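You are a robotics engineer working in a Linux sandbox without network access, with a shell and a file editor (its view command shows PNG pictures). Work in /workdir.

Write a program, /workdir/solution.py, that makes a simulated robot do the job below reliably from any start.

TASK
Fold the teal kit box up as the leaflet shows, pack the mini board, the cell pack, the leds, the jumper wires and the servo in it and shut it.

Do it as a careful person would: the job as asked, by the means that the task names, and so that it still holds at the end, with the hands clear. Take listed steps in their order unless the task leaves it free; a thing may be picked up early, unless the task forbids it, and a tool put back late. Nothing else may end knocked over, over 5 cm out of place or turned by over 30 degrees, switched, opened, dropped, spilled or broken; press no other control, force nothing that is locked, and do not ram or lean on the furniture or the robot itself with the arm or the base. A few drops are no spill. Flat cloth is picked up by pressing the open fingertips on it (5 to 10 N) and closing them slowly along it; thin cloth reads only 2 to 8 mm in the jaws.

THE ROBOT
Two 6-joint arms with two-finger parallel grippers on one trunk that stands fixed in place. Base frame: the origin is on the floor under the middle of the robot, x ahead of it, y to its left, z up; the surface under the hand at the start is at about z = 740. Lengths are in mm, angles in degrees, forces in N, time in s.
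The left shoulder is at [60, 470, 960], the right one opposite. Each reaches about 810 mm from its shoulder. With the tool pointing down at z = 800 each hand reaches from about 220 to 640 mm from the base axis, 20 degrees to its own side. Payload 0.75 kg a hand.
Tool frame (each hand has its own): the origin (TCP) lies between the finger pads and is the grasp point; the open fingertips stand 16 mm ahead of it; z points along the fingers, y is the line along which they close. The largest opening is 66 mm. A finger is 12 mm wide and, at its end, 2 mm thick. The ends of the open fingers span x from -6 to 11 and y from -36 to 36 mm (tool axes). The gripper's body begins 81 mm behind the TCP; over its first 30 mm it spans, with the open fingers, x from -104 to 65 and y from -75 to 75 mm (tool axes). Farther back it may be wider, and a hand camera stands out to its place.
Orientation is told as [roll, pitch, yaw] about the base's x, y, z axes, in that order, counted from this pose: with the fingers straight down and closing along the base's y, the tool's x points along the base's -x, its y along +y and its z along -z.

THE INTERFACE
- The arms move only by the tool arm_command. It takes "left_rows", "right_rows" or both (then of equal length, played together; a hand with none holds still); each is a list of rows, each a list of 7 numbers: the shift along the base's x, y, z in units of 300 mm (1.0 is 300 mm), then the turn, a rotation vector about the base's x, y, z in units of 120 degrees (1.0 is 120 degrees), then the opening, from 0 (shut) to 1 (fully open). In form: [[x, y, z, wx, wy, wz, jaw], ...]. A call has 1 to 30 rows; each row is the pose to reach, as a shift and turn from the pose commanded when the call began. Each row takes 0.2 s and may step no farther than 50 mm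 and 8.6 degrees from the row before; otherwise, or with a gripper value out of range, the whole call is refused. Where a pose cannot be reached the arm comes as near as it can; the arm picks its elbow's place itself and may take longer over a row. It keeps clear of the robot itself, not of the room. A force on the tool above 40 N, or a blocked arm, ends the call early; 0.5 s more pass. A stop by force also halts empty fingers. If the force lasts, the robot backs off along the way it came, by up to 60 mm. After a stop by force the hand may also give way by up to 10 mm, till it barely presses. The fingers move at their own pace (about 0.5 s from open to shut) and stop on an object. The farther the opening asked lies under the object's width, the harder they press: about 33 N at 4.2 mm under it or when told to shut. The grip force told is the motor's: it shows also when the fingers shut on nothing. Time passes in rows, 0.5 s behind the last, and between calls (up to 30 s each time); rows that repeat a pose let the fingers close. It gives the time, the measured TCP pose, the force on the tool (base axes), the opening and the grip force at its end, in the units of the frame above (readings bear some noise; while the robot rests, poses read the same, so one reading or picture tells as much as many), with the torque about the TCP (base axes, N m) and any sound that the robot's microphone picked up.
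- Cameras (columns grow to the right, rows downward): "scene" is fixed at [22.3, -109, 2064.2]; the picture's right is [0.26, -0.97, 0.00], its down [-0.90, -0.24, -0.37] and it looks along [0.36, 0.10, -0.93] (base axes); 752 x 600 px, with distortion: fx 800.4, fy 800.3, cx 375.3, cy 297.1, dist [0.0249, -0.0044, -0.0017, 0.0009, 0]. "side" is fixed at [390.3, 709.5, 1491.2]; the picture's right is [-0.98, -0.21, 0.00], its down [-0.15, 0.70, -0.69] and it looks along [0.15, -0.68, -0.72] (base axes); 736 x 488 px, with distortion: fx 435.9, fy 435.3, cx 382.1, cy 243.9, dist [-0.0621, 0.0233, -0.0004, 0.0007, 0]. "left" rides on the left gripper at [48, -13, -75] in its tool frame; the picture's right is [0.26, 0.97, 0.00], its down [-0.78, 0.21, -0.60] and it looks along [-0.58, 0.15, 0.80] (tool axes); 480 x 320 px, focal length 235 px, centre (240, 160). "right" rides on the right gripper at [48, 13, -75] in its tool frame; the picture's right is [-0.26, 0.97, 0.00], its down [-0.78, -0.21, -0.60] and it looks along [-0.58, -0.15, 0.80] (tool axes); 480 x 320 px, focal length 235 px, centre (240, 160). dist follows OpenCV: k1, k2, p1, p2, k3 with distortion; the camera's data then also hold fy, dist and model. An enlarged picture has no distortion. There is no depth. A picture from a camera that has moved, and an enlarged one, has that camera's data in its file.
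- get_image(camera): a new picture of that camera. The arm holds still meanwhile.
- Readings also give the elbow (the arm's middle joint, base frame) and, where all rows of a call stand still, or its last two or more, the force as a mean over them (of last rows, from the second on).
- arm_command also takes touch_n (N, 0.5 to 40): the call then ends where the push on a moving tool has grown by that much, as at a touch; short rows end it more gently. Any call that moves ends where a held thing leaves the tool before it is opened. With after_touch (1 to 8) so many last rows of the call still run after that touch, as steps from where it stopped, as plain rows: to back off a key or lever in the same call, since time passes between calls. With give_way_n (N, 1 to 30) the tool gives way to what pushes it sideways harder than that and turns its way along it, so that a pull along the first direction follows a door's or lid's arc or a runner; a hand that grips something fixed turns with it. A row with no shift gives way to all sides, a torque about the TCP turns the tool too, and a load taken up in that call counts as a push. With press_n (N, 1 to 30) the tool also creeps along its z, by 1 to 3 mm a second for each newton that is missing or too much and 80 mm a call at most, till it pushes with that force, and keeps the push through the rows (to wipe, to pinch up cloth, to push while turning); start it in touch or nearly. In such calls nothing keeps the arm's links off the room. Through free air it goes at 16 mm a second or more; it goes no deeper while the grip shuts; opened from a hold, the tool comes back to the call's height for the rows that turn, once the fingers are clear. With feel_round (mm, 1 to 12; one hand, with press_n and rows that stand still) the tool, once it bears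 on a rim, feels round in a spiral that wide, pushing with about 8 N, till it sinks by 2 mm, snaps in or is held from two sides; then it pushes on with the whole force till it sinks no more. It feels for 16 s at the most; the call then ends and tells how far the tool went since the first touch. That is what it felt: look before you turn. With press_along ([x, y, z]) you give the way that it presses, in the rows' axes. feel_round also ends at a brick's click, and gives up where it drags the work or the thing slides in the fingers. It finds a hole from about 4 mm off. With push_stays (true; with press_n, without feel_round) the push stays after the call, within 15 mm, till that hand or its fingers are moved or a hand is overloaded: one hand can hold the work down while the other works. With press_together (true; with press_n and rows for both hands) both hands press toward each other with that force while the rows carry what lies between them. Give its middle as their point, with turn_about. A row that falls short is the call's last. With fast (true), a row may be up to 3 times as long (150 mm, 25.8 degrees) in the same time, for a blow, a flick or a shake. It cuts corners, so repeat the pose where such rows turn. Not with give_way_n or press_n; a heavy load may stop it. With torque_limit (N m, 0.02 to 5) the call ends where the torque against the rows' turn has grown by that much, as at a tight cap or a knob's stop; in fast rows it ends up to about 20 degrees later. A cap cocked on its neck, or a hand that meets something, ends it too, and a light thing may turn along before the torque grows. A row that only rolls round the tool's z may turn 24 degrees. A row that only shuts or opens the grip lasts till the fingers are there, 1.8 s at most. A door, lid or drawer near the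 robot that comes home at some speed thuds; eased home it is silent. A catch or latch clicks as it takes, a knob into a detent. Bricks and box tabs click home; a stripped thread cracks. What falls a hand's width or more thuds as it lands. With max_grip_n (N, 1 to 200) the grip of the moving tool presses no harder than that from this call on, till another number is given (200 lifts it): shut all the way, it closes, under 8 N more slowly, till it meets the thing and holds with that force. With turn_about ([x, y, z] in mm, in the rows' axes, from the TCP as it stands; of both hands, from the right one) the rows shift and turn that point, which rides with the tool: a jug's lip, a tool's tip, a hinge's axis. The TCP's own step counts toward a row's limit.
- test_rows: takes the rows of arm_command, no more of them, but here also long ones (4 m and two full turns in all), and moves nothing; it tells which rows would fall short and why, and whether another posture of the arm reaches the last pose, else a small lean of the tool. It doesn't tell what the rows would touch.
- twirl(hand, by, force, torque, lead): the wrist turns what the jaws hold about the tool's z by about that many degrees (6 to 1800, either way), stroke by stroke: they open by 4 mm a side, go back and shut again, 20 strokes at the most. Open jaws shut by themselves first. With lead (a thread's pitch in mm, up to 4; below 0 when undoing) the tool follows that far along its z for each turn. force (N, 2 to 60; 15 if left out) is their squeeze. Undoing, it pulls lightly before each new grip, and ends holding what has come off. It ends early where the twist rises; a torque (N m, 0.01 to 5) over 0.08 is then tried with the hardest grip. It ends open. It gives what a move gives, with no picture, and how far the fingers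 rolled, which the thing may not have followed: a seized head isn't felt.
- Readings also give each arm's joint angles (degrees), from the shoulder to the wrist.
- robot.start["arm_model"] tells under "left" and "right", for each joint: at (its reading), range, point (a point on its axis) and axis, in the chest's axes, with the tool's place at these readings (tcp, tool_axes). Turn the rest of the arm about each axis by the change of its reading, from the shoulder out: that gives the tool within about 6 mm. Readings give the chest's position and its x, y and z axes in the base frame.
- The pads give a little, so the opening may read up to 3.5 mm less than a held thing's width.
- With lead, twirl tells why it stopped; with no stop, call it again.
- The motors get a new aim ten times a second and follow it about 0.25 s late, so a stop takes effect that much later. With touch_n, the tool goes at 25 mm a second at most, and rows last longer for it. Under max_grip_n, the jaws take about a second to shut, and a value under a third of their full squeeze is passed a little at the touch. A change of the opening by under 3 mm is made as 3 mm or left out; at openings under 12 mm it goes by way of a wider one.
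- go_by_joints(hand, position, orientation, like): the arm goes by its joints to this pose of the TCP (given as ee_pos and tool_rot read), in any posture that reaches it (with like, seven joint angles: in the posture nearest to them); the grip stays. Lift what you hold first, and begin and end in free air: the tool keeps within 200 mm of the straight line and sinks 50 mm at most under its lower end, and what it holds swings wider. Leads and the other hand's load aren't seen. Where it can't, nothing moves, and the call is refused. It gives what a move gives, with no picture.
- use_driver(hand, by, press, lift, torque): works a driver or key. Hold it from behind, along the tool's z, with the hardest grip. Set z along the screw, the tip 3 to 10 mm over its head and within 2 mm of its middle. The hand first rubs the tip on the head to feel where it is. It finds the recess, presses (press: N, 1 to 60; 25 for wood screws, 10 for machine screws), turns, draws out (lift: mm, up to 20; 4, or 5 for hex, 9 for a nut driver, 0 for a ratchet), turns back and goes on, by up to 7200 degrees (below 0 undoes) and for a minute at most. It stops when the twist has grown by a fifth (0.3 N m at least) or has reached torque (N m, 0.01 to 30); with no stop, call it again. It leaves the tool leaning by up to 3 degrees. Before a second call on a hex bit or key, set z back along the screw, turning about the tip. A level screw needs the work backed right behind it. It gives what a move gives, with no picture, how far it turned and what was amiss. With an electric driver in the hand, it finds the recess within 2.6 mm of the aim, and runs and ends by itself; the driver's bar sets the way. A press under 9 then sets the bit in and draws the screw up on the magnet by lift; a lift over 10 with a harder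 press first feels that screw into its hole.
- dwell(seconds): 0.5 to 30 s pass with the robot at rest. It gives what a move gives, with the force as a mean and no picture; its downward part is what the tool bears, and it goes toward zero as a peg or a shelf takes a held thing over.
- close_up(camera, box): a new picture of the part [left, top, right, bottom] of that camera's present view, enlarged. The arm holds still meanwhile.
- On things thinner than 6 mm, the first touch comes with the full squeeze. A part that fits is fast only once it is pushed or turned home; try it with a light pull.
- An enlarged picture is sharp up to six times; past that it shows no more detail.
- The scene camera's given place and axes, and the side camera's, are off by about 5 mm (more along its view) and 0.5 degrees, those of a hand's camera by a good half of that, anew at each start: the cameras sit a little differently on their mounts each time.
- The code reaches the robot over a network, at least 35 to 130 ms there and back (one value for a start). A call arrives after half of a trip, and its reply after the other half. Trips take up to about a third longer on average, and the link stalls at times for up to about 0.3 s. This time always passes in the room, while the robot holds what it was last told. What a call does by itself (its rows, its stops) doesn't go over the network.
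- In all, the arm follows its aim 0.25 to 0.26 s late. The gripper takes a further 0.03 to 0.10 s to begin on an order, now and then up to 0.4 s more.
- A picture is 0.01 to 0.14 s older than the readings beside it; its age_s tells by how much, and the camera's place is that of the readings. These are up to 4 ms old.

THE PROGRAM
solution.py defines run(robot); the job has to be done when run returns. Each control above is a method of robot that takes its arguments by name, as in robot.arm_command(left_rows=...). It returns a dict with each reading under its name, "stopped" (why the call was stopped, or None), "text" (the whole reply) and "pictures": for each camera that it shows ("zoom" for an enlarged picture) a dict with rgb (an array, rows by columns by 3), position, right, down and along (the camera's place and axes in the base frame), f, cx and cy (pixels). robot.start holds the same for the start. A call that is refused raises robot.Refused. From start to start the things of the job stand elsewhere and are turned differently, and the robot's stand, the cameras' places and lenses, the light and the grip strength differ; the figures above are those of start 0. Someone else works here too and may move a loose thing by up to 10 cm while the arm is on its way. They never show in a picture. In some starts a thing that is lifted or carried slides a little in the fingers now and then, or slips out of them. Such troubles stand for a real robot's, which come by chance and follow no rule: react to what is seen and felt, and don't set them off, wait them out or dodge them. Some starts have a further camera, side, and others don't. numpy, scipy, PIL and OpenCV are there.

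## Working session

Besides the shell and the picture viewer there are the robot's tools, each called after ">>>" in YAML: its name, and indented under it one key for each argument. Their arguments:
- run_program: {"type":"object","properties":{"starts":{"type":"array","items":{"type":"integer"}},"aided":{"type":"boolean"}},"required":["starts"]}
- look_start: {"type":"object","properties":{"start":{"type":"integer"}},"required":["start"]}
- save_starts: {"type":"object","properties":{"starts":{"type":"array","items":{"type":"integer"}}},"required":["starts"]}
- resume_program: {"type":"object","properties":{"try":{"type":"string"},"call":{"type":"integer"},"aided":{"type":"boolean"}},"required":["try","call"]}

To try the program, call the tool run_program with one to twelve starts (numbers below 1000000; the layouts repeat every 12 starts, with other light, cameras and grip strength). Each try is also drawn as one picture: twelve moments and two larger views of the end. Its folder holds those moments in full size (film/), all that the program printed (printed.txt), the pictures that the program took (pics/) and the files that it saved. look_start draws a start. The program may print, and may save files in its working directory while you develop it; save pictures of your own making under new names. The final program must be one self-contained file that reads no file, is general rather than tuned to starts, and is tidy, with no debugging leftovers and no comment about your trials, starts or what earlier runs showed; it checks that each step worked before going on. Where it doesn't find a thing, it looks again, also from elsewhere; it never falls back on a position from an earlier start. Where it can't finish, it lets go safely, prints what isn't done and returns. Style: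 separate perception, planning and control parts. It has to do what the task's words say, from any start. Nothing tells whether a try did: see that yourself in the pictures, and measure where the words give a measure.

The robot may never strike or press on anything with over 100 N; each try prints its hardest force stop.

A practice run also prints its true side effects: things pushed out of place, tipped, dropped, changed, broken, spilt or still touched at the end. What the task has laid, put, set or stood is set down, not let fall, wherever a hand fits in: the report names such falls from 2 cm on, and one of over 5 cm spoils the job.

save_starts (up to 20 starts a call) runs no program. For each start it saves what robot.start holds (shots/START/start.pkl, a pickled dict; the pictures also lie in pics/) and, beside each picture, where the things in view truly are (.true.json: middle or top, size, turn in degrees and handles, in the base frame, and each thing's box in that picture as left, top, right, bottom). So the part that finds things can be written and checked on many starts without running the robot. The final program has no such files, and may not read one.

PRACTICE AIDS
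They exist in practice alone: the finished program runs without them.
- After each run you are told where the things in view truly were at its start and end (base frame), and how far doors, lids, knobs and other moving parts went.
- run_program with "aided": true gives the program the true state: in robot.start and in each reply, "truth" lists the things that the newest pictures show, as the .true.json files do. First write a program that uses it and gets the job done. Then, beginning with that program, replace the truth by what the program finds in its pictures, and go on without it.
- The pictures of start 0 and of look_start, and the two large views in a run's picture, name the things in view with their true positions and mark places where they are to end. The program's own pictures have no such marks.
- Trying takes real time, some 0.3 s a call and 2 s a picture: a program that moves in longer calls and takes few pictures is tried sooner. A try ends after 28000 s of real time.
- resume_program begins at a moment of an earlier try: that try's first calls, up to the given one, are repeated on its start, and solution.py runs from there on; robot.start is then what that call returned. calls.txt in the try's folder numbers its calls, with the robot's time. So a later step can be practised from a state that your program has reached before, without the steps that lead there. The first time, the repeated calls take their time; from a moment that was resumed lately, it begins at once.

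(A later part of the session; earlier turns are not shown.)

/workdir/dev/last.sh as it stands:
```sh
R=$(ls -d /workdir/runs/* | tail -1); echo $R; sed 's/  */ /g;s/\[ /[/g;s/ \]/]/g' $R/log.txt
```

```bash
cd /workdir; sh dev/last.sh
```

```text
/workdir/runs/023_start6
lu5 s8 N9 j66 touch -1.9 push [-147.1 -31.1 -2.] rot [-0.7 0. 0.1] | [0.1 0.2 1.8] 0.9 | [0.3 0.1 6.5] 6.1 | [0.7 0.3 9.5] 8.7
lu5 s20 N9 j66 touch -0.9 push [-146.9 -31. -0.4] rot [-0.1 0. 0.1] | [-0.1 -0. 2.3] 1.1 | [0.2 -0.8 6.5] 6.1 | [0.4 -0.2 9.7] 8.5
lu5 s20 N5 j66 touch -0.7 push [-146.6 -31.2 -0.4] rot [-0.1 0.1 0.1] | [17. -6.7 6.] 0.7 | [21.8 -8.7 11.7] 0.7 | [22.1 -7.7 15.4] 0.7
lu12 s20 N9 j66 touch -0.5 push [-147.5 -31. -1.1] rot [-0.3 -0.3 0.] | [-0.3 0.3 1.7] 1.4 | [0.4 0.1 6.9] 6.8 | [0.3 0.2 9.4] 9.6
lu12 s20 N5 j66 touch -0.9 push [-147.1 -29.8 -0.1] rot [0. 0. 0.3] | [0.2 -0. 2.6] 3.1 | [0.1 -0.3 6.5] 7.3 | [0.3 0.1 9.3] 9.6
lu12 s30 N7 j66 touch 0.1 push [-147.4 -29.9 -1.] rot [-0.2 0.2 0.1] | [24.1 -8.6 7.4] 0.0 | [29. -10.9 14.] 0.0 | [29.8 -10.3 17.] 0.0
lu12 s8 N7 j66 touch -1.3 push [-146.8 -32.3 -1.2] rot [-0.5 -0. -0.] | [-0.3 -1.8 0.9] 0.0 | [31.4 -14.3 10.4] 0.0 | [31.8 -13.5 13.8] 0.0
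lu12 s20 N7 j30 touch 0.2 push [-146.9 -29.1 -0.4] rot [0.1 -0.1 0.2] | [0. -0.8 1.9] 2.3 | [0.8 -0.3 7.5] 7.0 | [1.3 -0.9 9.1] 9.3
lu20 s20 N7 j66 touch 0.0 push [-147.4 -27.1 0.1] rot [0.1 -0.2 -0.1] | [20.4 -7.8 6.3] 0.0 | [28.2 -10.7 12.5] 0.0 | [28.5 -9.7 17.2] 0.0
```

```bash
cd /workdir; ls; ls dev src runs
```

```text
dev
pics
runs
shots
solution.py
src
start0
dev:
__pycache__
cal_6.pkl
col.py
dry.py
fold.py
geo.py
kin.py
last.sh
lib.py
mont.py
rect.py
shots_6.pkl
vis.py
x.py

runs:
002_start4
003_start1
004_start1
005_start1
006_start1
007_start1
008_start1
009_start1
010_start6
011_start6
012_start6
013_start6
014_start6
015_start6
016_start6
017_start6
018_start6
019_start6
020_start6
021_start6
022_start6
023_start6

src:
a_base.py
b_see.py
c_control.py
```

```bash
cd /workdir; cat src/a_base.py src/c_control.py
```

```text
import numpy as np
import cv2
from scipy.spatial.transform import Rotation

# ======================================================================== geometry helpers

TABLE = 740.0
X, Y, Z = np.eye(3)
DOWN = np.diag([-1.0, 1.0, -1.0])
HANDS = ("left", "right")


class Trouble(Exception):
    """A step could not be done."""


def unit(v):
    v = np.asarray(v, float)
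    return v / np.linalg.norm(v)


def turn(rotvec):
    """Rotation matrix of a rotation vector in degrees."""
    return cv2.Rodrigues(np.radians(np.asarray(rotvec, float)))[0]


def rotvec(R):
    return Rotation.from_matrix(R).as_rotvec(degrees=True)


def cos(a):
    return np.cos(np.radians(a))


def sin(a):
    return np.sin(np.radians(a))


def about_y(a):
    c, s = cos(a), sin(a)
    return np.array([[c, 0, s], [0, 1, 0], [-s, 0, c]])


def about_z(a):
    c, s = cos(a), sin(a)
    return np.array([[c, -s, 0], [s, c, 0], [0, 0, 1]])


def wrap(a, period=360.0):
    return (a + period / 2) % period - period / 2


def tool_axes(along, closing):
    """Tool orientation with the fingers along one direction, closing nearest to another."""
    z = unit(along)
    y = unit(np.asarray(closing, float) - np.dot(closing, z) * z)
    return np.stack([np.cross(y, z), y, z], 1)


def from_rpy(angles):
    return Rotation.from_euler("xyz", angles, degrees=True).as_matrix() @ DOWN


def to_rpy(R):
    return Rotation.from_matrix(R @ DOWN).as_euler("xyz", degrees=True)


class Frame:
    """A level frame on the table, given by x, y and a turn about the vertical."""

    def __init__(self, x, y, yaw):
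        self.origin = np.array([x, y, TABLE], float)
        self.yaw = float(yaw)
        self.R = about_z(yaw)

    def at(self, *p):
        return self.origin + self.dir(*p)

    def dir(self, *d):
        return np.asarray(d[0] if len(d) == 1 else d, float) @ self.R.T

    def local(self, p):
        return (np.asarray(p, float) - self.origin) @ self.R

    def moved(self, du, dv, dyaw=0.0):
        return Frame(*self.at(du, dv, 0)[:2], self.yaw + dyaw)


# ======================================================================== arm kinematics

UPPER_ARM, FOREARM, HAND_LENGTH, ELBOW_BEND = 305.94, 300.0, 200.0, 11.31
TIP = 16.0
OPENING = 66.0
JOINT_MIN = np.array([-175, -104, 2, -175, -105, -175.0])
JOINT_MAX = np.array([175, 70, 178, 175, 126, 175.0])


class Chain:
    """The arm as its motors read it: joint angles to the TCP and back."""

    def __init__(self, hand):
        self.sign = -1 if hand == "left" else 1
        self.shoulder = np.array([60.0, -470.0 * self.sign, 960.0])

    def links(self, q):
        """Elbow, wrist, tool orientation and the six joint axes."""
        waist = about_z(self.sign * q[0])
        elbow = self.shoulder + UPPER_ARM * (waist @ about_y(q[1] + ELBOW_BEND))[:, 2]
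        fore = waist @ about_y(q[1] + q[2])
        rolled = fore @ about_z(self.sign * q[3])
        R = rolled @ about_y(q[4]) @ about_z(self.sign * q[5])
        axes = np.array([self.sign * Z, waist[:, 1], waist[:, 1], self.sign * fore[:, 2],
                         rolled[:, 1], self.sign * R[:, 2]])
        return elbow, elbow + FOREARM * fore[:, 2], R, axes

    def forward(self, q):
        _, wrist, R, _ = self.links(q)
        return wrist + HAND_LENGTH * R[:, 2], R

    def inverse(self, p, R, near=None):
        """Joint angles for a TCP pose, and the reach to spare (mm)."""
        d = p - HAND_LENGTH * R[:, 2] - self.shoulder
        spare = UPPER_ARM + FOREARM - np.linalg.norm(d)
        r = UPPER_ARM + FOREARM - max(spare, 1e-3)
        waist = np.degrees(np.arctan2(d[1], d[0]))
        line = np.degrees(np.arctan2(np.hypot(d[0], d[1]), d[2]))
        upper = line - np.degrees(np.arccos((UPPER_ARM ** 2 + r * r - FOREARM ** 2) / (2 * UPPER_ARM * r)))
        fore = line + np.degrees(np.arccos((FOREARM ** 2 + r * r - UPPER_ARM ** 2) / (2 * FOREARM * r)))
        M = (about_z(waist) @ about_y(fore)).T @ R
        pitch = np.degrees(np.arccos(np.clip(M[2, 2], -1, 1)))
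        rolls = np.degrees([np.arctan2(M[1, 2], M[0, 2]), np.arctan2(M[2, 1], -M[2, 0])])
        shoulder = upper - ELBOW_BEND
        options = []
        for flip in (0, 180):
            a, b = wrap(self.sign * (rolls + flip))
            q = np.array([self.sign * waist, shoulder, fore - shoulder, a, -pitch if flip else pitch, b])
            if near is not None:
                q[[3, 5]] = near[[3, 5]] + wrap(q[[3, 5]] - near[[3, 5]])
            options.append(q)
        if near is None:
            return min(options, key=lambda q: abs(q[3]) + 0.4 * abs(q[5]) + 1000 * (joint_margin(q) < 4)), spare
        return min(options, key=lambda q: np.abs(q - near).sum()), spare

    def statics(self, q):
        """Jacobian of the fingertips (m per rad) and the levers of the links' weights."""
        elbow, wrist, R, axes = self.links(q)
        tip = wrist + (HAND_LENGTH + TIP) * R[:, 2]
        pivots = np.array([self.shoulder, self.shoulder, elbow, wrist, wrist, wrist])
        out = about_z(self.sign * q[0])[:, 0]
        levers = np.array([elbow - self.shoulder, wrist - elbow, HAND_LENGTH * R[:, 2]]) @ out / 300
        return np.cross(axes, tip - pivots).T / 1000, levers


class ArmModel:
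    """Where the hand and its camera truly are for given joint readings.

    The errors are joint offsets (6), the shoulder's place (6), the camera's mount (6) and flex (2).
    """

    SPREAD = np.array([2.0] * 6 + [10, 10, 5, 0.5, 0.5, 1] + [3, 3, 4, 0.4, 0.4, 0.4] + [0.5, 0.5])

    def __init__(self, hand):
        self.chain = Chain(hand)
        self.errors = np.zeros(len(self.SPREAD))

    def _offsets(self, q, e):
        lever = self.chain.statics(q)[1]
        return e[:6] + [0, e[18] * (lever @ [1, 0.6, 0.2]), e[19] * (lever @ [0, 1, 0.35]), 0, 0, 0]

    def tcp(self, q, errors=None):
        e = self.errors if errors is None else errors
        p, R = self.chain.forward(q + self._offsets(q, e))
        base = turn(e[9:12])
        return self.chain.shoulder + e[6:9] + base @ (p - self.chain.shoulder), base @ R

    def tip(self, q):
        p, R = self.tcp(q)
        return p + TIP * R[:, 2], R

    def camera(self, q, mount, errors=None):
        """Place and axes of the hand's camera; mount is its given place and axes in the tool frame."""
        e = self.errors if errors is None else errors
        p, R = self.tcp(q, e)
        return p + R @ (mount[0] + e[12:15]), R @ turn(e[15:18]) @ mount[1]

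    def joints(self, tip, R, near=None):
        """Joint readings that put the fingertips at a true pose, and the reach to spare."""
        e, base = self.errors, turn(self.errors[9:12])
        p = self.chain.shoulder + base.T @ (tip - TIP * R[:, 2] - self.chain.shoulder - e[6:9])
        q, spare = self.chain.inverse(p, base.T @ R, None if near is None else near + e[:6])
        return q - self._offsets(q - e[:6], e), spare


def joint_margin(q):
    return min((q - JOINT_MIN).min(), (JOINT_MAX - q).min())


# ======================================================================== control

DEAD_BAND = np.array([0.29, 0.68, 0.47, 0.2, 0.15, 0.3])      # joint friction, degrees
STIFFNESS = np.array([85, 200, 180, 45, 150, 10.0])           # N m per radian
SAG = np.array([[0, 0, 0], [1.0, 0.3, 0.5], [0, 0.3, 0.9], [0, 0, 0], [0, 0, 0], [0, 0, 0]])
ROW_TIME = 0.2


class Aim:
    """A way point: fingertips' middle, tool axes, opening (mm) and the force to exert (N).

    What is left out stays as it was.
    """

    def __init__(self, tip=None, R=None, jaw=None, force=None):
        self.tip = None if tip is None else np.asarray(tip, float)
        self.R = R
        self.jaw = jaw
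        self.force = None if force is None else np.zeros(3) + force

    def after(self, last):
        return Aim(*(getattr(last, k) if getattr(self, k) is None else getattr(self, k)
                     for k in ("tip", "R", "jaw", "force")))

    def toward(self, other, share):
        return Aim(self.tip + share * (other.tip - self.tip),
                   turn(share * rotvec(other.R @ self.R.T)) @ self.R,
                   self.jaw + share * (other.jaw - self.jaw),
                   self.force + share * (other.force - self.force))


class Arm:
    """One arm: its latest readings, what is wanted of it and what it was last told."""

    def __init__(self, name, reading):
        self.name = name
        self.model = ArmModel(name)
        self.read(reading)
        self.trim = np.zeros(6)
        self.drag = np.zeros(6)
        self.told = self.model.chain.forward(self.q)
        self.aim = Aim(jaw=OPENING, force=0)
        self.adopt()

    def read(self, reading):
        rough = np.delete(reading[self.name + "_joint angles"], 2)
        self.q = rough
        self.width = reading[self.name + "_width"]
        self.force = np.array(reading[self.name + "_ft_force"])
        self.read_pose = np.array(reading[self.name + "_ee_pos"]), from_rpy(reading[self.name + "_tool_rot"])

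    @property
    def tip(self):
        return self.model.tip(self.q)[0]

    @property
    def R(self):
        return self.model.tip(self.q)[1]

    def adopt(self):
        """Take the place where the hand has got to as the one wanted."""
        self.aim = Aim(self.tip, self.R).after(self.aim)
        self.wanted = self.q.copy()

    def can_reach(self, tip, R, spare=8.0):
        q, left = self.model.joints(tip, R)
        return left > spare and joint_margin(q) > 4 and abs(q[4]) > 6

    def setpoint(self, q, drag, force):
        """The pose to command so that the soft joints come to q, moving against friction."""
        J, levers = self.model.chain.statics(q)
        lead = DEAD_BAND * drag - SAG @ levers + np.degrees(J.T @ force / STIFFNESS)
        return self.model.chain.forward(q + lead + self.trim)

    def rows(self, aims):
        """For each aim: the pose to command, the aim itself, its joints and their direction of travel."""
        rows, q, drag = [], self.wanted, self.drag
        for aim in aims:
            new, spare = self.model.joints(aim.tip, aim.R, q)
            if spare < 1 or joint_margin(new) < 1:
                raise Trouble(f"the {self.name} hand cannot reach {np.round(aim.tip)}")
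            drag, q = np.clip(drag + (new - q) / 0.1, -1, 1), new
            rows.append((self.setpoint(q, drag, aim.force), aim, q, drag))
        return rows


class Rig:
    """The robot's controls, in true coordinates."""

    def __init__(self, robot):
        self.robot = robot
        self.arms = {h: Arm(h, robot.start) for h in HANDS}
        self.left, self.right = self.arms["left"], self.arms["right"]
        self.reply = robot.start
        self.heard = ""

    def call(self, control, **arguments):
        self.reply = getattr(self.robot, control)(**arguments)
        if "left_ee_pos" in self.reply:
            for arm in self.arms.values():
                arm.read(self.reply)
        self.heard += self.reply.get("text", "")
        return self.reply

    def jump(self, hand, tip, R):
        """Go by the joints through free air; this also makes the commanded pose known."""
        arm = self.arms[hand]
        q, _ = arm.model.joints(np.asarray(tip, float), R)
        p, told = arm.model.chain.forward(q)
        self.call("go_by_joints", hand=hand, position=p.tolist(), orientation=to_rpy(told).tolist(),
                  like=np.insert(q, 2, 0).tolist())
        arm.told, arm.drag, arm.trim = (p, told), np.zeros(6), np.zeros(6)
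        arm.aim = Aim(force=0).after(arm.aim)
        arm.adopt()

    def move(self, speed=130.0, spin=35.0, hold=0, options=None, **paths):
        """Lead one or both hands through way points, given as left=... and right=..., in step."""
        paths = {h: p if isinstance(p, list) else [p] for h, p in paths.items()}
        fine = {h: [] for h in paths}
        last = {h: self.arms[h].aim for h in paths}
        for i in range(max(map(len, paths.values()))):
            goal = {h: p[min(i, len(p) - 1)].after(last[h]) for h, p in paths.items()}
            need = max(max(np.linalg.norm(goal[h].tip - last[h].tip) / speed,
                           np.linalg.norm(rotvec(goal[h].R @ last[h].R.T)) / spin,
                           np.linalg.norm(goal[h].force - last[h].force) / 20) for h in paths)
            n = max(1, int(np.ceil(need / ROW_TIME - 1e-6)))
            for h in paths:
                fine[h] += [last[h].toward(goal[h], k / n) for k in range(1, n + 1)]
            last = goal
        rows = self._within_limits({h: self.arms[h].rows(fine[h]) for h in paths})
        rows = {h: r + r[-1:] * hold for h, r in rows.items()}
        count = len(next(iter(rows.values())))
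        for first in range(0, count, 30):
            self._send({h: r[first:first + 30] for h, r in rows.items()}, options or {})

    def _within_limits(self, rows):
        """Split rows that step farther than the interface allows."""
        out = {h: [] for h in rows}
        before = {h: self.arms[h].told for h in rows}
        for step in zip(*rows.values()):
            shifts = {h: (r[0][0] - before[h][0], rotvec(r[0][1] @ before[h][1].T)) for h, r in zip(rows, step)}
            n = 1 + int(max(max(np.linalg.norm(d) / 47, np.linalg.norm(w) / 8.3) for d, w in shifts.values()))
            for h, row in zip(rows, step):
                (p, R), (d, w) = before[h], shifts[h]
                out[h] += [((p + d * k / n, turn(w * k / n) @ R),) + row[1:] for k in range(1, n + 1)]
                before[h] = row[0]
        return out

    def _send(self, rows, options):
        arguments = dict(options)
        for h, part in rows.items():
            p0, R0 = self.arms[h].told
            arguments[h + "_rows"] = [
                np.r_[(p - p0) / 300, rotvec(R @ R0.T) / 120, np.clip(aim.jaw / OPENING, 0, 1)].tolist()
                for (p, R), aim, _, _ in part]
        reply = self.call("arm_command", **arguments)
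        for h, part in rows.items():
            arm = self.arms[h]
            arm.told, arm.aim, arm.wanted, arm.drag = part[-1]
        if reply["stopped"] or "out of reach" in reply["text"]:
            raise Trouble(reply["stopped"] or "out of reach")

    def shift(self, hand, by, **how):
        self.move(**{hand: Aim(self.arms[hand].aim.tip + by)}, **how)
```

```bash
cd /workdir; cat dev/x.py dev/fold.py dev/col.py dev/dry.py; cat solution.py
```

```text
"""experiment helpers on top of src/*"""
import glob,pickle,os,time
for _f in sorted(glob.glob('/workdir/src/[a-y]*.py')): exec(compile(open(_f).read(),_f,'exec'))
np.set_printoptions(precision=1,suppress=True,linewidth=200)
SHORT={'left side':'LS','right side':'RS','left front ear':'LFE','right front ear':'RFE','left back ear':'LBE','right back ear':'RBE','front wall':'FW','wall top':'WT','inner wall':'IW','back wall':'BW','lid':'LID','left lid wing':'LW','right lid wing':'RW','lid flap':'LF'}
q6=lambda q:np.delete(q,2)
DRY=os.getcwd()=='/tmp/dry'
def out(*a):
    with open('log.txt','a') as f: print(*a,file=f)
class XRig(Rig):
    def __init__(s,robot):
        s.worst={};s.T={};s.now={};s.n=0;s.views={c:View(p) for c,p in robot.start.get('pictures',{}).items()};super().__init__(robot);s.note(robot.start)
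    def note(s,r):
        s.now={t['name']:t for t in r.get('truth',[])} or s.now;s.T.update(s.now)
    def call(s,control,**k):
        s.n+=1;r=super().call(control,**k);s.note(r)
        if DRY:
            for h,a in s.arms.items(): a.q=q6(k['like']) if k.get('hand')==h else a.wanted
        return r
    def truebox(s):
        if DRY and hasattr(s,'box'): return s.box
        b=s.T['teal kit box'];yaw=b['yaw'];c=np.array(b['centre'])
        e=[(np.linalg.norm(np.array(t['pivot'])-c),t) for n,t in s.now.items() if n[13:] in('front wall','back wall','left side','right side')]
        A=[];W={'front wall':(0,-81.5),'back wall':(0,81.5),'left side':(-91.5,0),'right side':(91.5,0)}
        P=np.array([(0,0)]+[W[t['name'][13:]] for _,t in e],float);Q=np.array([c[:2]]+[t['pivot'][:2] for _,t in e])
        if len(P)>2:
            p,q=P-P.mean(0),Q-Q.mean(0);y2=np.degrees(np.arctan2((p[:,0]*q[:,1]-p[:,1]*q[:,0]).sum(),(p*q).sum()));yaw=np.clip(y2,yaw-.5,yaw+.5)
        o=Q.mean(0)-about_z(yaw)[:2,:2]@P.mean(0);s.box=Frame(o[0],o[1],yaw);return s.box
    def state(s):
        b=s.T.get('teal kit box')
        if not b: return ''
        d=s.box.local(b['centre'])
        return f"box {d[0]:.0f},{d[1]:.0f},{d[2]:.0f} y{b['yaw']-s.box.yaw:.0f} t{b['tilt']:.0f} "+' '.join(f"{SHORT.get(n[13:],n[13:])}={t['now']:.{1 if abs(t['now'])<9 else 0}f}" for n,t in sorted(s.now.items()) if 'now' in t and n.startswith('teal') and abs(t['now'])>.35)
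    def log(s,msg='',hs='lr'):
        if DRY:
            lim={'plat':35,'table':6,'reach':15,'lim':8,'q5':10,'leaf':20,'ands':35}
            out(msg,' '.join(f'{k}={v:.0f}' for k,v in s.worst.items() if v<lim[k[1:]]));s.worst={};return
        o=f"{s.n} {msg}";f=lambda v,k=0:','.join(f'{x:.{k}f}' for x in v)
        for h in hs:
            a=s.left if h=='l' else s.right
            o+=f" |{h.upper()} {f(s.box.local(a.tip),1)} e {f((a.tip-a.aim.tip)@s.box.R)} F {f(a.force@s.box.R)}"+(f" w{a.width}" if a.width>a.aim.jaw+1 else '')
        extra=[l for l in s.heard.replace('time_s','\ntime_s').split('\n') if l and not l.startswith(('time_s','left_','right_','chest','left joints','right joints','taken')) and 'f, cx' not in l];s.heard=''
        out(o,'|',s.state(),' '.join(extra)[:160])
    def _send(s,rows,options):
        if DRY:
            import col
            n=len(next(iter(rows.values())))
            for i in range(n):
                C={}
                for h,a in s.arms.items():
                    aim,q=(rows[h][i][1],rows[h][i][2]) if h in rows else (a.aim,a.wanted)
                    el,wr,_,_=a.model.chain.links(q);C[h]=np.vstack([col.hand(aim.tip,aim.R,aim.jaw),col.forearm(el,wr)])
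                    if h in rows:
                        B=col.hand(aim.tip,aim.R,aim.jaw,20)
                        for k,v in(('plat',col.platform(C[h])),('table',B[:,2].min()-740),('reach',a.model.joints(aim.tip,aim.R,q)[1]),('lim',joint_margin(q)),('q5',abs(q[4])),('leaf',(600+(C[h][:,2]-740)*.53-C[h][:,0]).min())):
                            s.worst[h[0]+k]=min(s.worst.get(h[0]+k,999),v)
                s.worst['hands']=min(s.worst.get('hands',999),col.gap(C['left'],C['right']))
        super()._send(rows,options)
        if DRY:
            for a in s.arms.values(): a.q=a.wanted
    def zoom(s,cam,P,mm=200):
        v=s.views[cam];q=v.project(P);hw=mm/2*v.focal[0]/v.depth(P);H,W=v.rgb.shape[:2];hh=hw*H/W
        x=np.clip(q[0],hw,W-hw);y=np.clip(q[1],hh,H-hh)
        return s.call('close_up',camera=cam,box=[int(x-hw),int(y-hh),int(x+hw),int(y+hh)])['pictures']['zoom']
    def shot(s,h):
        v=View(s.call('get_image',camera=h)['pictures'][h]);a=s.arms[h];p,R=a.read_pose
        return v,a.q.copy(),((v.place-p)@R,R.T@v.axes)
    def park(s,h): s.jump(h,[330,430 if h=='left' else -430,1000],DOWN)
    def calib(s,key):
        box=s.truebox();f=f'/workdir/dev/cal_{key}.pkl'
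        s.park('left');s.park('right')
        if os.path.exists(f):
            for h,e in pickle.load(open(f,'rb')).items(): s.arms[h].model.errors=e;s.arms[h].adopt()
            return
        allshots={}
        for h,g in(('left',1),('right',-1)):
            a=s.arms[h];shots=[];nat=-55*g
            for u,v,z,tu,tv,roll in[(-40,90,130,0,.2,-60),(-60,60,110,.3,.6,-80),(40,60,120,.5,.3,-50),(60,20,110,.1,.9,-20),(-20,40,140,-.3,.8,0),(-80,0,120,-.2,.3,20),(0,20,130,.4,.5,50),(60,40,110,.6,.6,80),(-60,-20,110,.2,1,30),(0,0,100,0,.6,-30)]:
                for extra in np.arange(0,200,15):
                    P=box.at(u,v*g,z)+[-extra*.5,extra*g*.7,0];R=tool_axes([tu,-g*tv,-1],about_z(nat+roll*g)@Y)
                    if a.can_reach(P,R,15): break
                else: continue
                s.move(speed=200,spin=40,**{h:Aim(P,R,66)});shots.append(s.shot(h))
            t=time.time();out('cal',h,calibrate_arm(a.model,shots,box),a.model.errors,time.time()-t);a.adopt();s.park(h);allshots[h]=shots
        if os.getcwd()!='/tmp/dry':
            pickle.dump({h:a.model.errors for h,a in s.arms.items()},open(f,'wb'))
            pickle.dump((allshots and {h:[(v.rgb,q,m) for v,q,m in x] for h,x in allshots.items()},box.origin,box.yaw),open(f'/workdir/dev/shots_{key}.pkl','wb'))
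    def touch(s,h,depth,force):
        a=s.arms[h];s.shift(h,-depth*Z,speed=25);a.adopt();s.move(**{h:Aim(force=-force*Z)})
def experiment(f):
    def run(robot):
        import traceback
        try: f(XRig(robot))
        except Exception as e: out('ERR',traceback.format_exc()[-500:])
    return run
from x import *
def lean(B,u,v,closing):
    """Tool axes with the hand leaning so many degrees toward +u and +v, closing along an azimuth."""
    return tool_axes(-B.dir(np.tan(np.radians(u)),np.tan(np.radians(v)),1),B.dir(cos(closing),sin(closing),0))
def corner(R): return 5*abs(R[2,0])+2*abs(R[2,1])
def other(h): return 'left' if h=='right' else 'right'
def go(d,h,P,R,jaw=0,safe=130):
    """Up, across and down to P."""
    a=d.arms[h];z=max(TABLE+safe,P[2]);up=a.aim.tip.copy();up[2]=max(up[2],z)
    d.move(**{h:Aim(up,force=0)})
    over=np.r_[P[:2],z]
    try: a.rows([a.aim.toward(Aim(over,R,jaw,0),k) for k in np.linspace(0,1,20)]);ok=np.linalg.norm(rotvec(R@a.aim.R.T))<100
    except Trouble: ok=False
    if not ok: d.jump(h,over,R)
    d.move(speed=200,spin=40,**{h:[Aim(over,R,jaw),Aim(P)]})
def hold(d,h,B,u,v,R,force=14):
    go(d,h,B.at(u,v,14+corner(R)),R)
    d.move(speed=30,**{h:[Aim(B.at(u,v,corner(R)+1.5)),Aim(force=-force*Z)]})
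def settle(d,*hands):
    pass
def drag(d,B,goal):
    pts={'left':(0,200),'right':(0,-165)}
    for h,(u,v) in pts.items(): hold(d,h,B,u,v,lean(B,-8,12 if h=='left' else -15,0 if h=='left' else 180),7)
    d.log('drag hold');B=d.truebox()
    for G in goal:
        loc={h:B.local(d.arms[h].tip) for h in pts}
        for h in pts: d.arms[h].adopt()
        path={h:[] for h in pts}
        for h in pts:
            T=G.at(loc[h]);f=unit(T-d.arms[h].tip)*3.5-7*Z
            path[h]=[Aim(force=f),Aim(T)]
        d.move(speed=60,**path);d.log('dragged');B=d.truebox();out(B.origin,B.yaw)
    for h in pts: d.arms[h].adopt()
    d.move(**{h:[Aim(force=0),Aim(d.arms[h].tip+40*Z)] for h in pts});B=d.truebox();out(B.origin,B.yaw)
    return B
def side_wall(d,B,s,top=120):
    """s=-1 near wall (right hand), s=+1 far wall (left hand)."""
    h='left' if s>0 else 'right';o=other(h);a=d.arms[h];inw=B.dir(-s,0,0)
    hold(d,o,B,-40*s,-25*s,lean(B,-8*s,-22*s,0 if s>0 else 180),16);d.log('hold',o[0]);B=d.truebox();inw=B.dir(-s,0,0)
    v=40*s;closing=0 if s>0 else 180
    for side in range(20,50,2):
        R=lean(B,5*s,side*s,closing)
        if a.can_reach(B.at(124*s,v,0),R,22) and a.can_reach(B.at(124*s,v,60),R,5) and a.can_reach(B.at(40*s,v,45),R,12): break
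    out('side lean',side)
    off=R[:,1]*np.sign(R[:,1]@inw)*33+Z*corner(R)
    E=B.at(149.5*s,v,0)
    go(d,h,E-inw*7+Z*10+off,R,66,80)
    d.move(speed=30,**{h:Aim(E-inw*7-Z*4+off)});d.log(f'touch {B.local(a.tip-off)}',h[0])
    N=9
    d.move(speed=25,**{h:Aim(E-Z*2+off,force=inw*4)});a.adopt()
    d.move(**{h:Aim(force=inw*N-Z),o:Aim(force=-inw*N*.7-16*Z)});d.log(f'push {B.local(a.tip-off)}',h[0])
    p=a.tip;path=[]
    for t in range(4,46,4):
        ft=min(t,20)*.27
        path.append(Aim(p+inw*58*(1-cos(t))+Z*58*sin(t),force=inw*(N*cos(t)+ft*sin(t))+Z*(-N*sin(t)+ft*cos(t))))
    d.move(**{h:path});d.log('pass1',h[0])
    d.move(**{h:[Aim(a.aim.tip-inw*8,force=0),Aim(E-inw*5+Z*32+off)],o:Aim(force=-14*Z)});d.log('free',h[0]);B=d.truebox()
    d.move(**{h:Aim(B.at(154*s,v,6)+off)});d.log('low',h[0])
    y=R[:,1]*np.sign(R[:,1]@inw)
    def at(t,f):
        low=np.interp(t,[20,90,120],[14,16,12]);jaw=np.interp(t,[50,100,140],[66,40,30])
        F=inw*f*(1 if t<90 else sin(t))+Z*f*(.3*cos(t) if t<90 else cos(t))
        P=B.at((93+58*cos(t))*s,v,1.5+58*sin(t)-low) if t<=90 else B.at((91.5+1.5*sin(t)+(58-low)*cos(t))*s,v,1.5-1.5*cos(t)+(58-low)*sin(t))
        return Aim(P+y*jaw/2+Z*corner(R),jaw=jaw,force=F),Aim(force=-inw*(F@inw)*.7-14*Z)
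    def sweep(ts,fs):
        p=[at(t,f) for t,f in zip(ts,fs)];d.move(**{h:[x[0] for x in p],o:[x[1] for x in p]})
    need=lambda t:np.minimum(.1*(.44*t+8),(t-20)*.1)
    ts=np.linspace(24,150,16);sweep(ts,need(ts));d.log('pass2',h[0])
    for t in(160,170,178): sweep([t],[need(t)]);d.log('pass2',h[0])
    sweep([178],[13]);d.log('press',h[0])
    ts=np.linspace(170,75,10);sweep(ts,np.maximum(0,(ts-90)*.1));d.log('back',h[0])
    d.move(**{h:Aim(a.aim.tip+Z*45),o:Aim(force=-10*Z)});d.log('free',h[0])
    return d.truebox()
def release(d,h,up=100):
    a=d.arms[h];a.adopt();d.move(**{h:[Aim(force=0),Aim(a.tip-a.R[:,2]*up)]})
"""offline clearance checks"""
import numpy as np
from scipy.spatial import cKDTree
def _box(x0,x1,y0,y1,d0,d1,step=9):
    g=[np.linspace(a,b,max(2,int(abs(b-a)/step)+1)) for a,b in((x0,x1),(y0,y1),(-d0,-d1))]
    P=np.stack(np.meshgrid(*g,indexing='ij'),-1);m=np.ones(P.shape[:3],bool);m[1:-1,1:-1,1:-1]=False
    return P[m]
BODY=np.vstack([_box(-20,20,-73,73,90,120),_box(-28,28,-35,35,120,216),_box(40,58,-22,22,82,100),_box(-112,-60,-25,25,110,160),_box(-60,-20,-25,25,110,130)])
def fingers(jaw,d0=0):
    P=[]
    for d in np.arange(d0,91,5.):
        k=min(d/62,1);xs=np.linspace(-5-17*k,5+22*k,5) if d<=72 else np.linspace(-16,16,4)
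        for s in(1,-1):
            for y in(5.5*min(d/70,1),2+min(22*d/55,23)): P+=[(x,s*(jaw/2+y),-d) for x in xs]
    return np.array(P)
def hand(tip,R,jaw,d0=0): return tip+np.vstack([fingers(jaw,d0),BODY])@R.T
def forearm(el,wr):
    a=(wr-el)/np.linalg.norm(wr-el);b=np.cross(a,[0,0,1.]);b/=np.linalg.norm(b);c=np.cross(a,b)
    return np.array([el+(wr-el)*s+(28 if s>.5 else 40)*(b*np.cos(t)+c*np.sin(t)) for s in np.linspace(0,1.07,22) for t in np.arange(8)*np.pi/4])
def gap(A,B): return cKDTree(A).query(B)[0].min()
def platform(P): return np.hypot(np.maximum(P[:,0]-170,0),np.maximum(P[:,2]-830,0)).min()
"""kinematic dry run: python3 dev/dry.py [start]"""
import sys,os,pickle,json,glob,runpy; sys.path.insert(0,'/workdir/dev')
from lib import *
class Fake:
    class Refused(Exception): pass
    def __init__(s,n):
        s.start=pickle.load(open(f'/workdir/shots/{n}/start.pkl','rb'));T={}
        for f in glob.glob(f'/workdir/shots/{n}/pics/*.true.json'):
            for t in json.load(open(f))['things']: T[t['name']]=t
        s.start['truth']=list(T.values()); s.r=dict(s.start); s.n=0
        s.q={h:q6(s.start[h+'_joint angles']) for h in('left','right')}; s.c={h:fk(h,s.q[h])[:2] for h in s.q}
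    def set(s,h,p,R,near):
        s.c[h]=(p,R);q=ik(h,p,R,near)[0];s.q[h]=q;l=levers(h,q);q=q+np.array([0,l@[1.0,.3,.5],l@[0,.3,.9],0,0,0]);p,R,_,_=fk(h,q)
        p=p.copy();p[2]+=max(0,743-(p+16*R[:,2])[2])
        s.r.update({h+'_ee_pos':list(p),h+'_tool_rot':list(to_rpy(R)),h+'_joint angles':list(np.insert(q,2,0))})
    def arm_command(s,**k):
        for h in('left','right'):
            p0,Ra=s.c[h];prev=np.zeros(7)
            for r in k.get(h+'_rows',[]):
                r=np.array(r);a=np.degrees((Rot.from_rotvec(r[3:6]*120,degrees=True)*Rot.from_rotvec(prev[3:6]*120,degrees=True).inv()).magnitude())
                if not k.get('fast'): assert np.linalg.norm(r[:3]-prev[:3])*300<=50 and a<=8.6,(h,'step',np.linalg.norm(r[:3]-prev[:3])*300,a)
                prev=r;s.set(h,p0+r[:3]*300,Rot.from_rotvec(r[3:6]*120,degrees=True).as_matrix()@Ra,s.q[h]);s.r[h+'_width']=66*r[6]
        return dict(s.r)
    def go_by_joints(s,hand,position,orientation,like=None):
        s.set(hand,np.array(position,float),rpy(orientation),q6(like) if like else None);return dict(s.r)
    def dwell(s,**k): return dict(s.r)
    def get_image(s,camera): return dict(s.r)
    def close_up(s,camera,box): return dict(s.r,pictures={'zoom':s.start['pictures'][camera]})
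os.makedirs('/tmp/dry',exist_ok=True);os.chdir('/tmp/dry')
if os.path.exists('log.txt'): os.remove('log.txt')
runpy.run_path('/workdir/solution.py')['run'](Fake(int(sys.argv[1]) if len(sys.argv)>1 else 1));print('dry ok')
import sys; sys.path.insert(0,'/workdir/dev')
from fold import *
def ang(d,n): return d.T.get('teal kit box '+n,{}).get('now',0)
@experiment
def run(d):
    d.calib(6); B=d.truebox(); s=-1;h='right';o='left';a=d.right
    hold(d,o,B,40,10,lean(B,8,22,180),16)
    for lu,side,N,jaw in[(5,8,9,66),(5,20,9,66),(5,20,5,66),(12,20,9,66),(12,20,5,66),(12,30,7,66),(12,8,7,66),(5,-8,7,66),(12,20,7,30),(20,20,7,66)]:
        B=d.truebox();inw=B.dir(1,0,0);R=lean(B,-lu,-side,180)
        off=R[:,1]*np.sign(R[:,1]@inw)*jaw/2+Z*corner(R);E=B.at(-149.5,-30,0)
        if not a.can_reach(E+off,R): continue
        go(d,h,E-inw*7+Z*10+off,R,jaw,40)
        d.move(speed=30,**{h:Aim(E-inw*7-Z*4+off)});t=f'lu{lu} s{side} N{N} j{jaw} touch {B.local(a.tip-off)[2]:.1f}'
        d.move(speed=25,**{h:Aim(E-Z*2+off,force=inw*4)});a.adopt()
        d.move(**{h:Aim(force=inw*N-Z),o:Aim(force=-inw*N*.7-16*Z)});t+=f' push {B.local(a.tip-off)} rot {rotvec(a.R@R.T)@B.R}'
        p=a.tip
        for ts in[(3,6),(9,12),(15,)]:
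            d.move(**{h:[Aim(p+inw*58*(1-cos(k))+Z*58*sin(k),force=inw*(N*cos(k)+.1*k*sin(k))+Z*(-N*sin(k)+.1*k*cos(k))) for k in ts]})
            t+=f" | {(a.tip-p)@B.R} {ang(d,'left side'):.1f}"
        out(t)
        d.move(**{h:[Aim(a.aim.tip-inw*8,force=0),Aim(E+Z*25+off),Aim(E+inw*12+Z*12+off),Aim(E+inw*12-Z*2+off),Aim(E+inw*12+Z*22+off)],o:Aim(force=-14*Z)})
```

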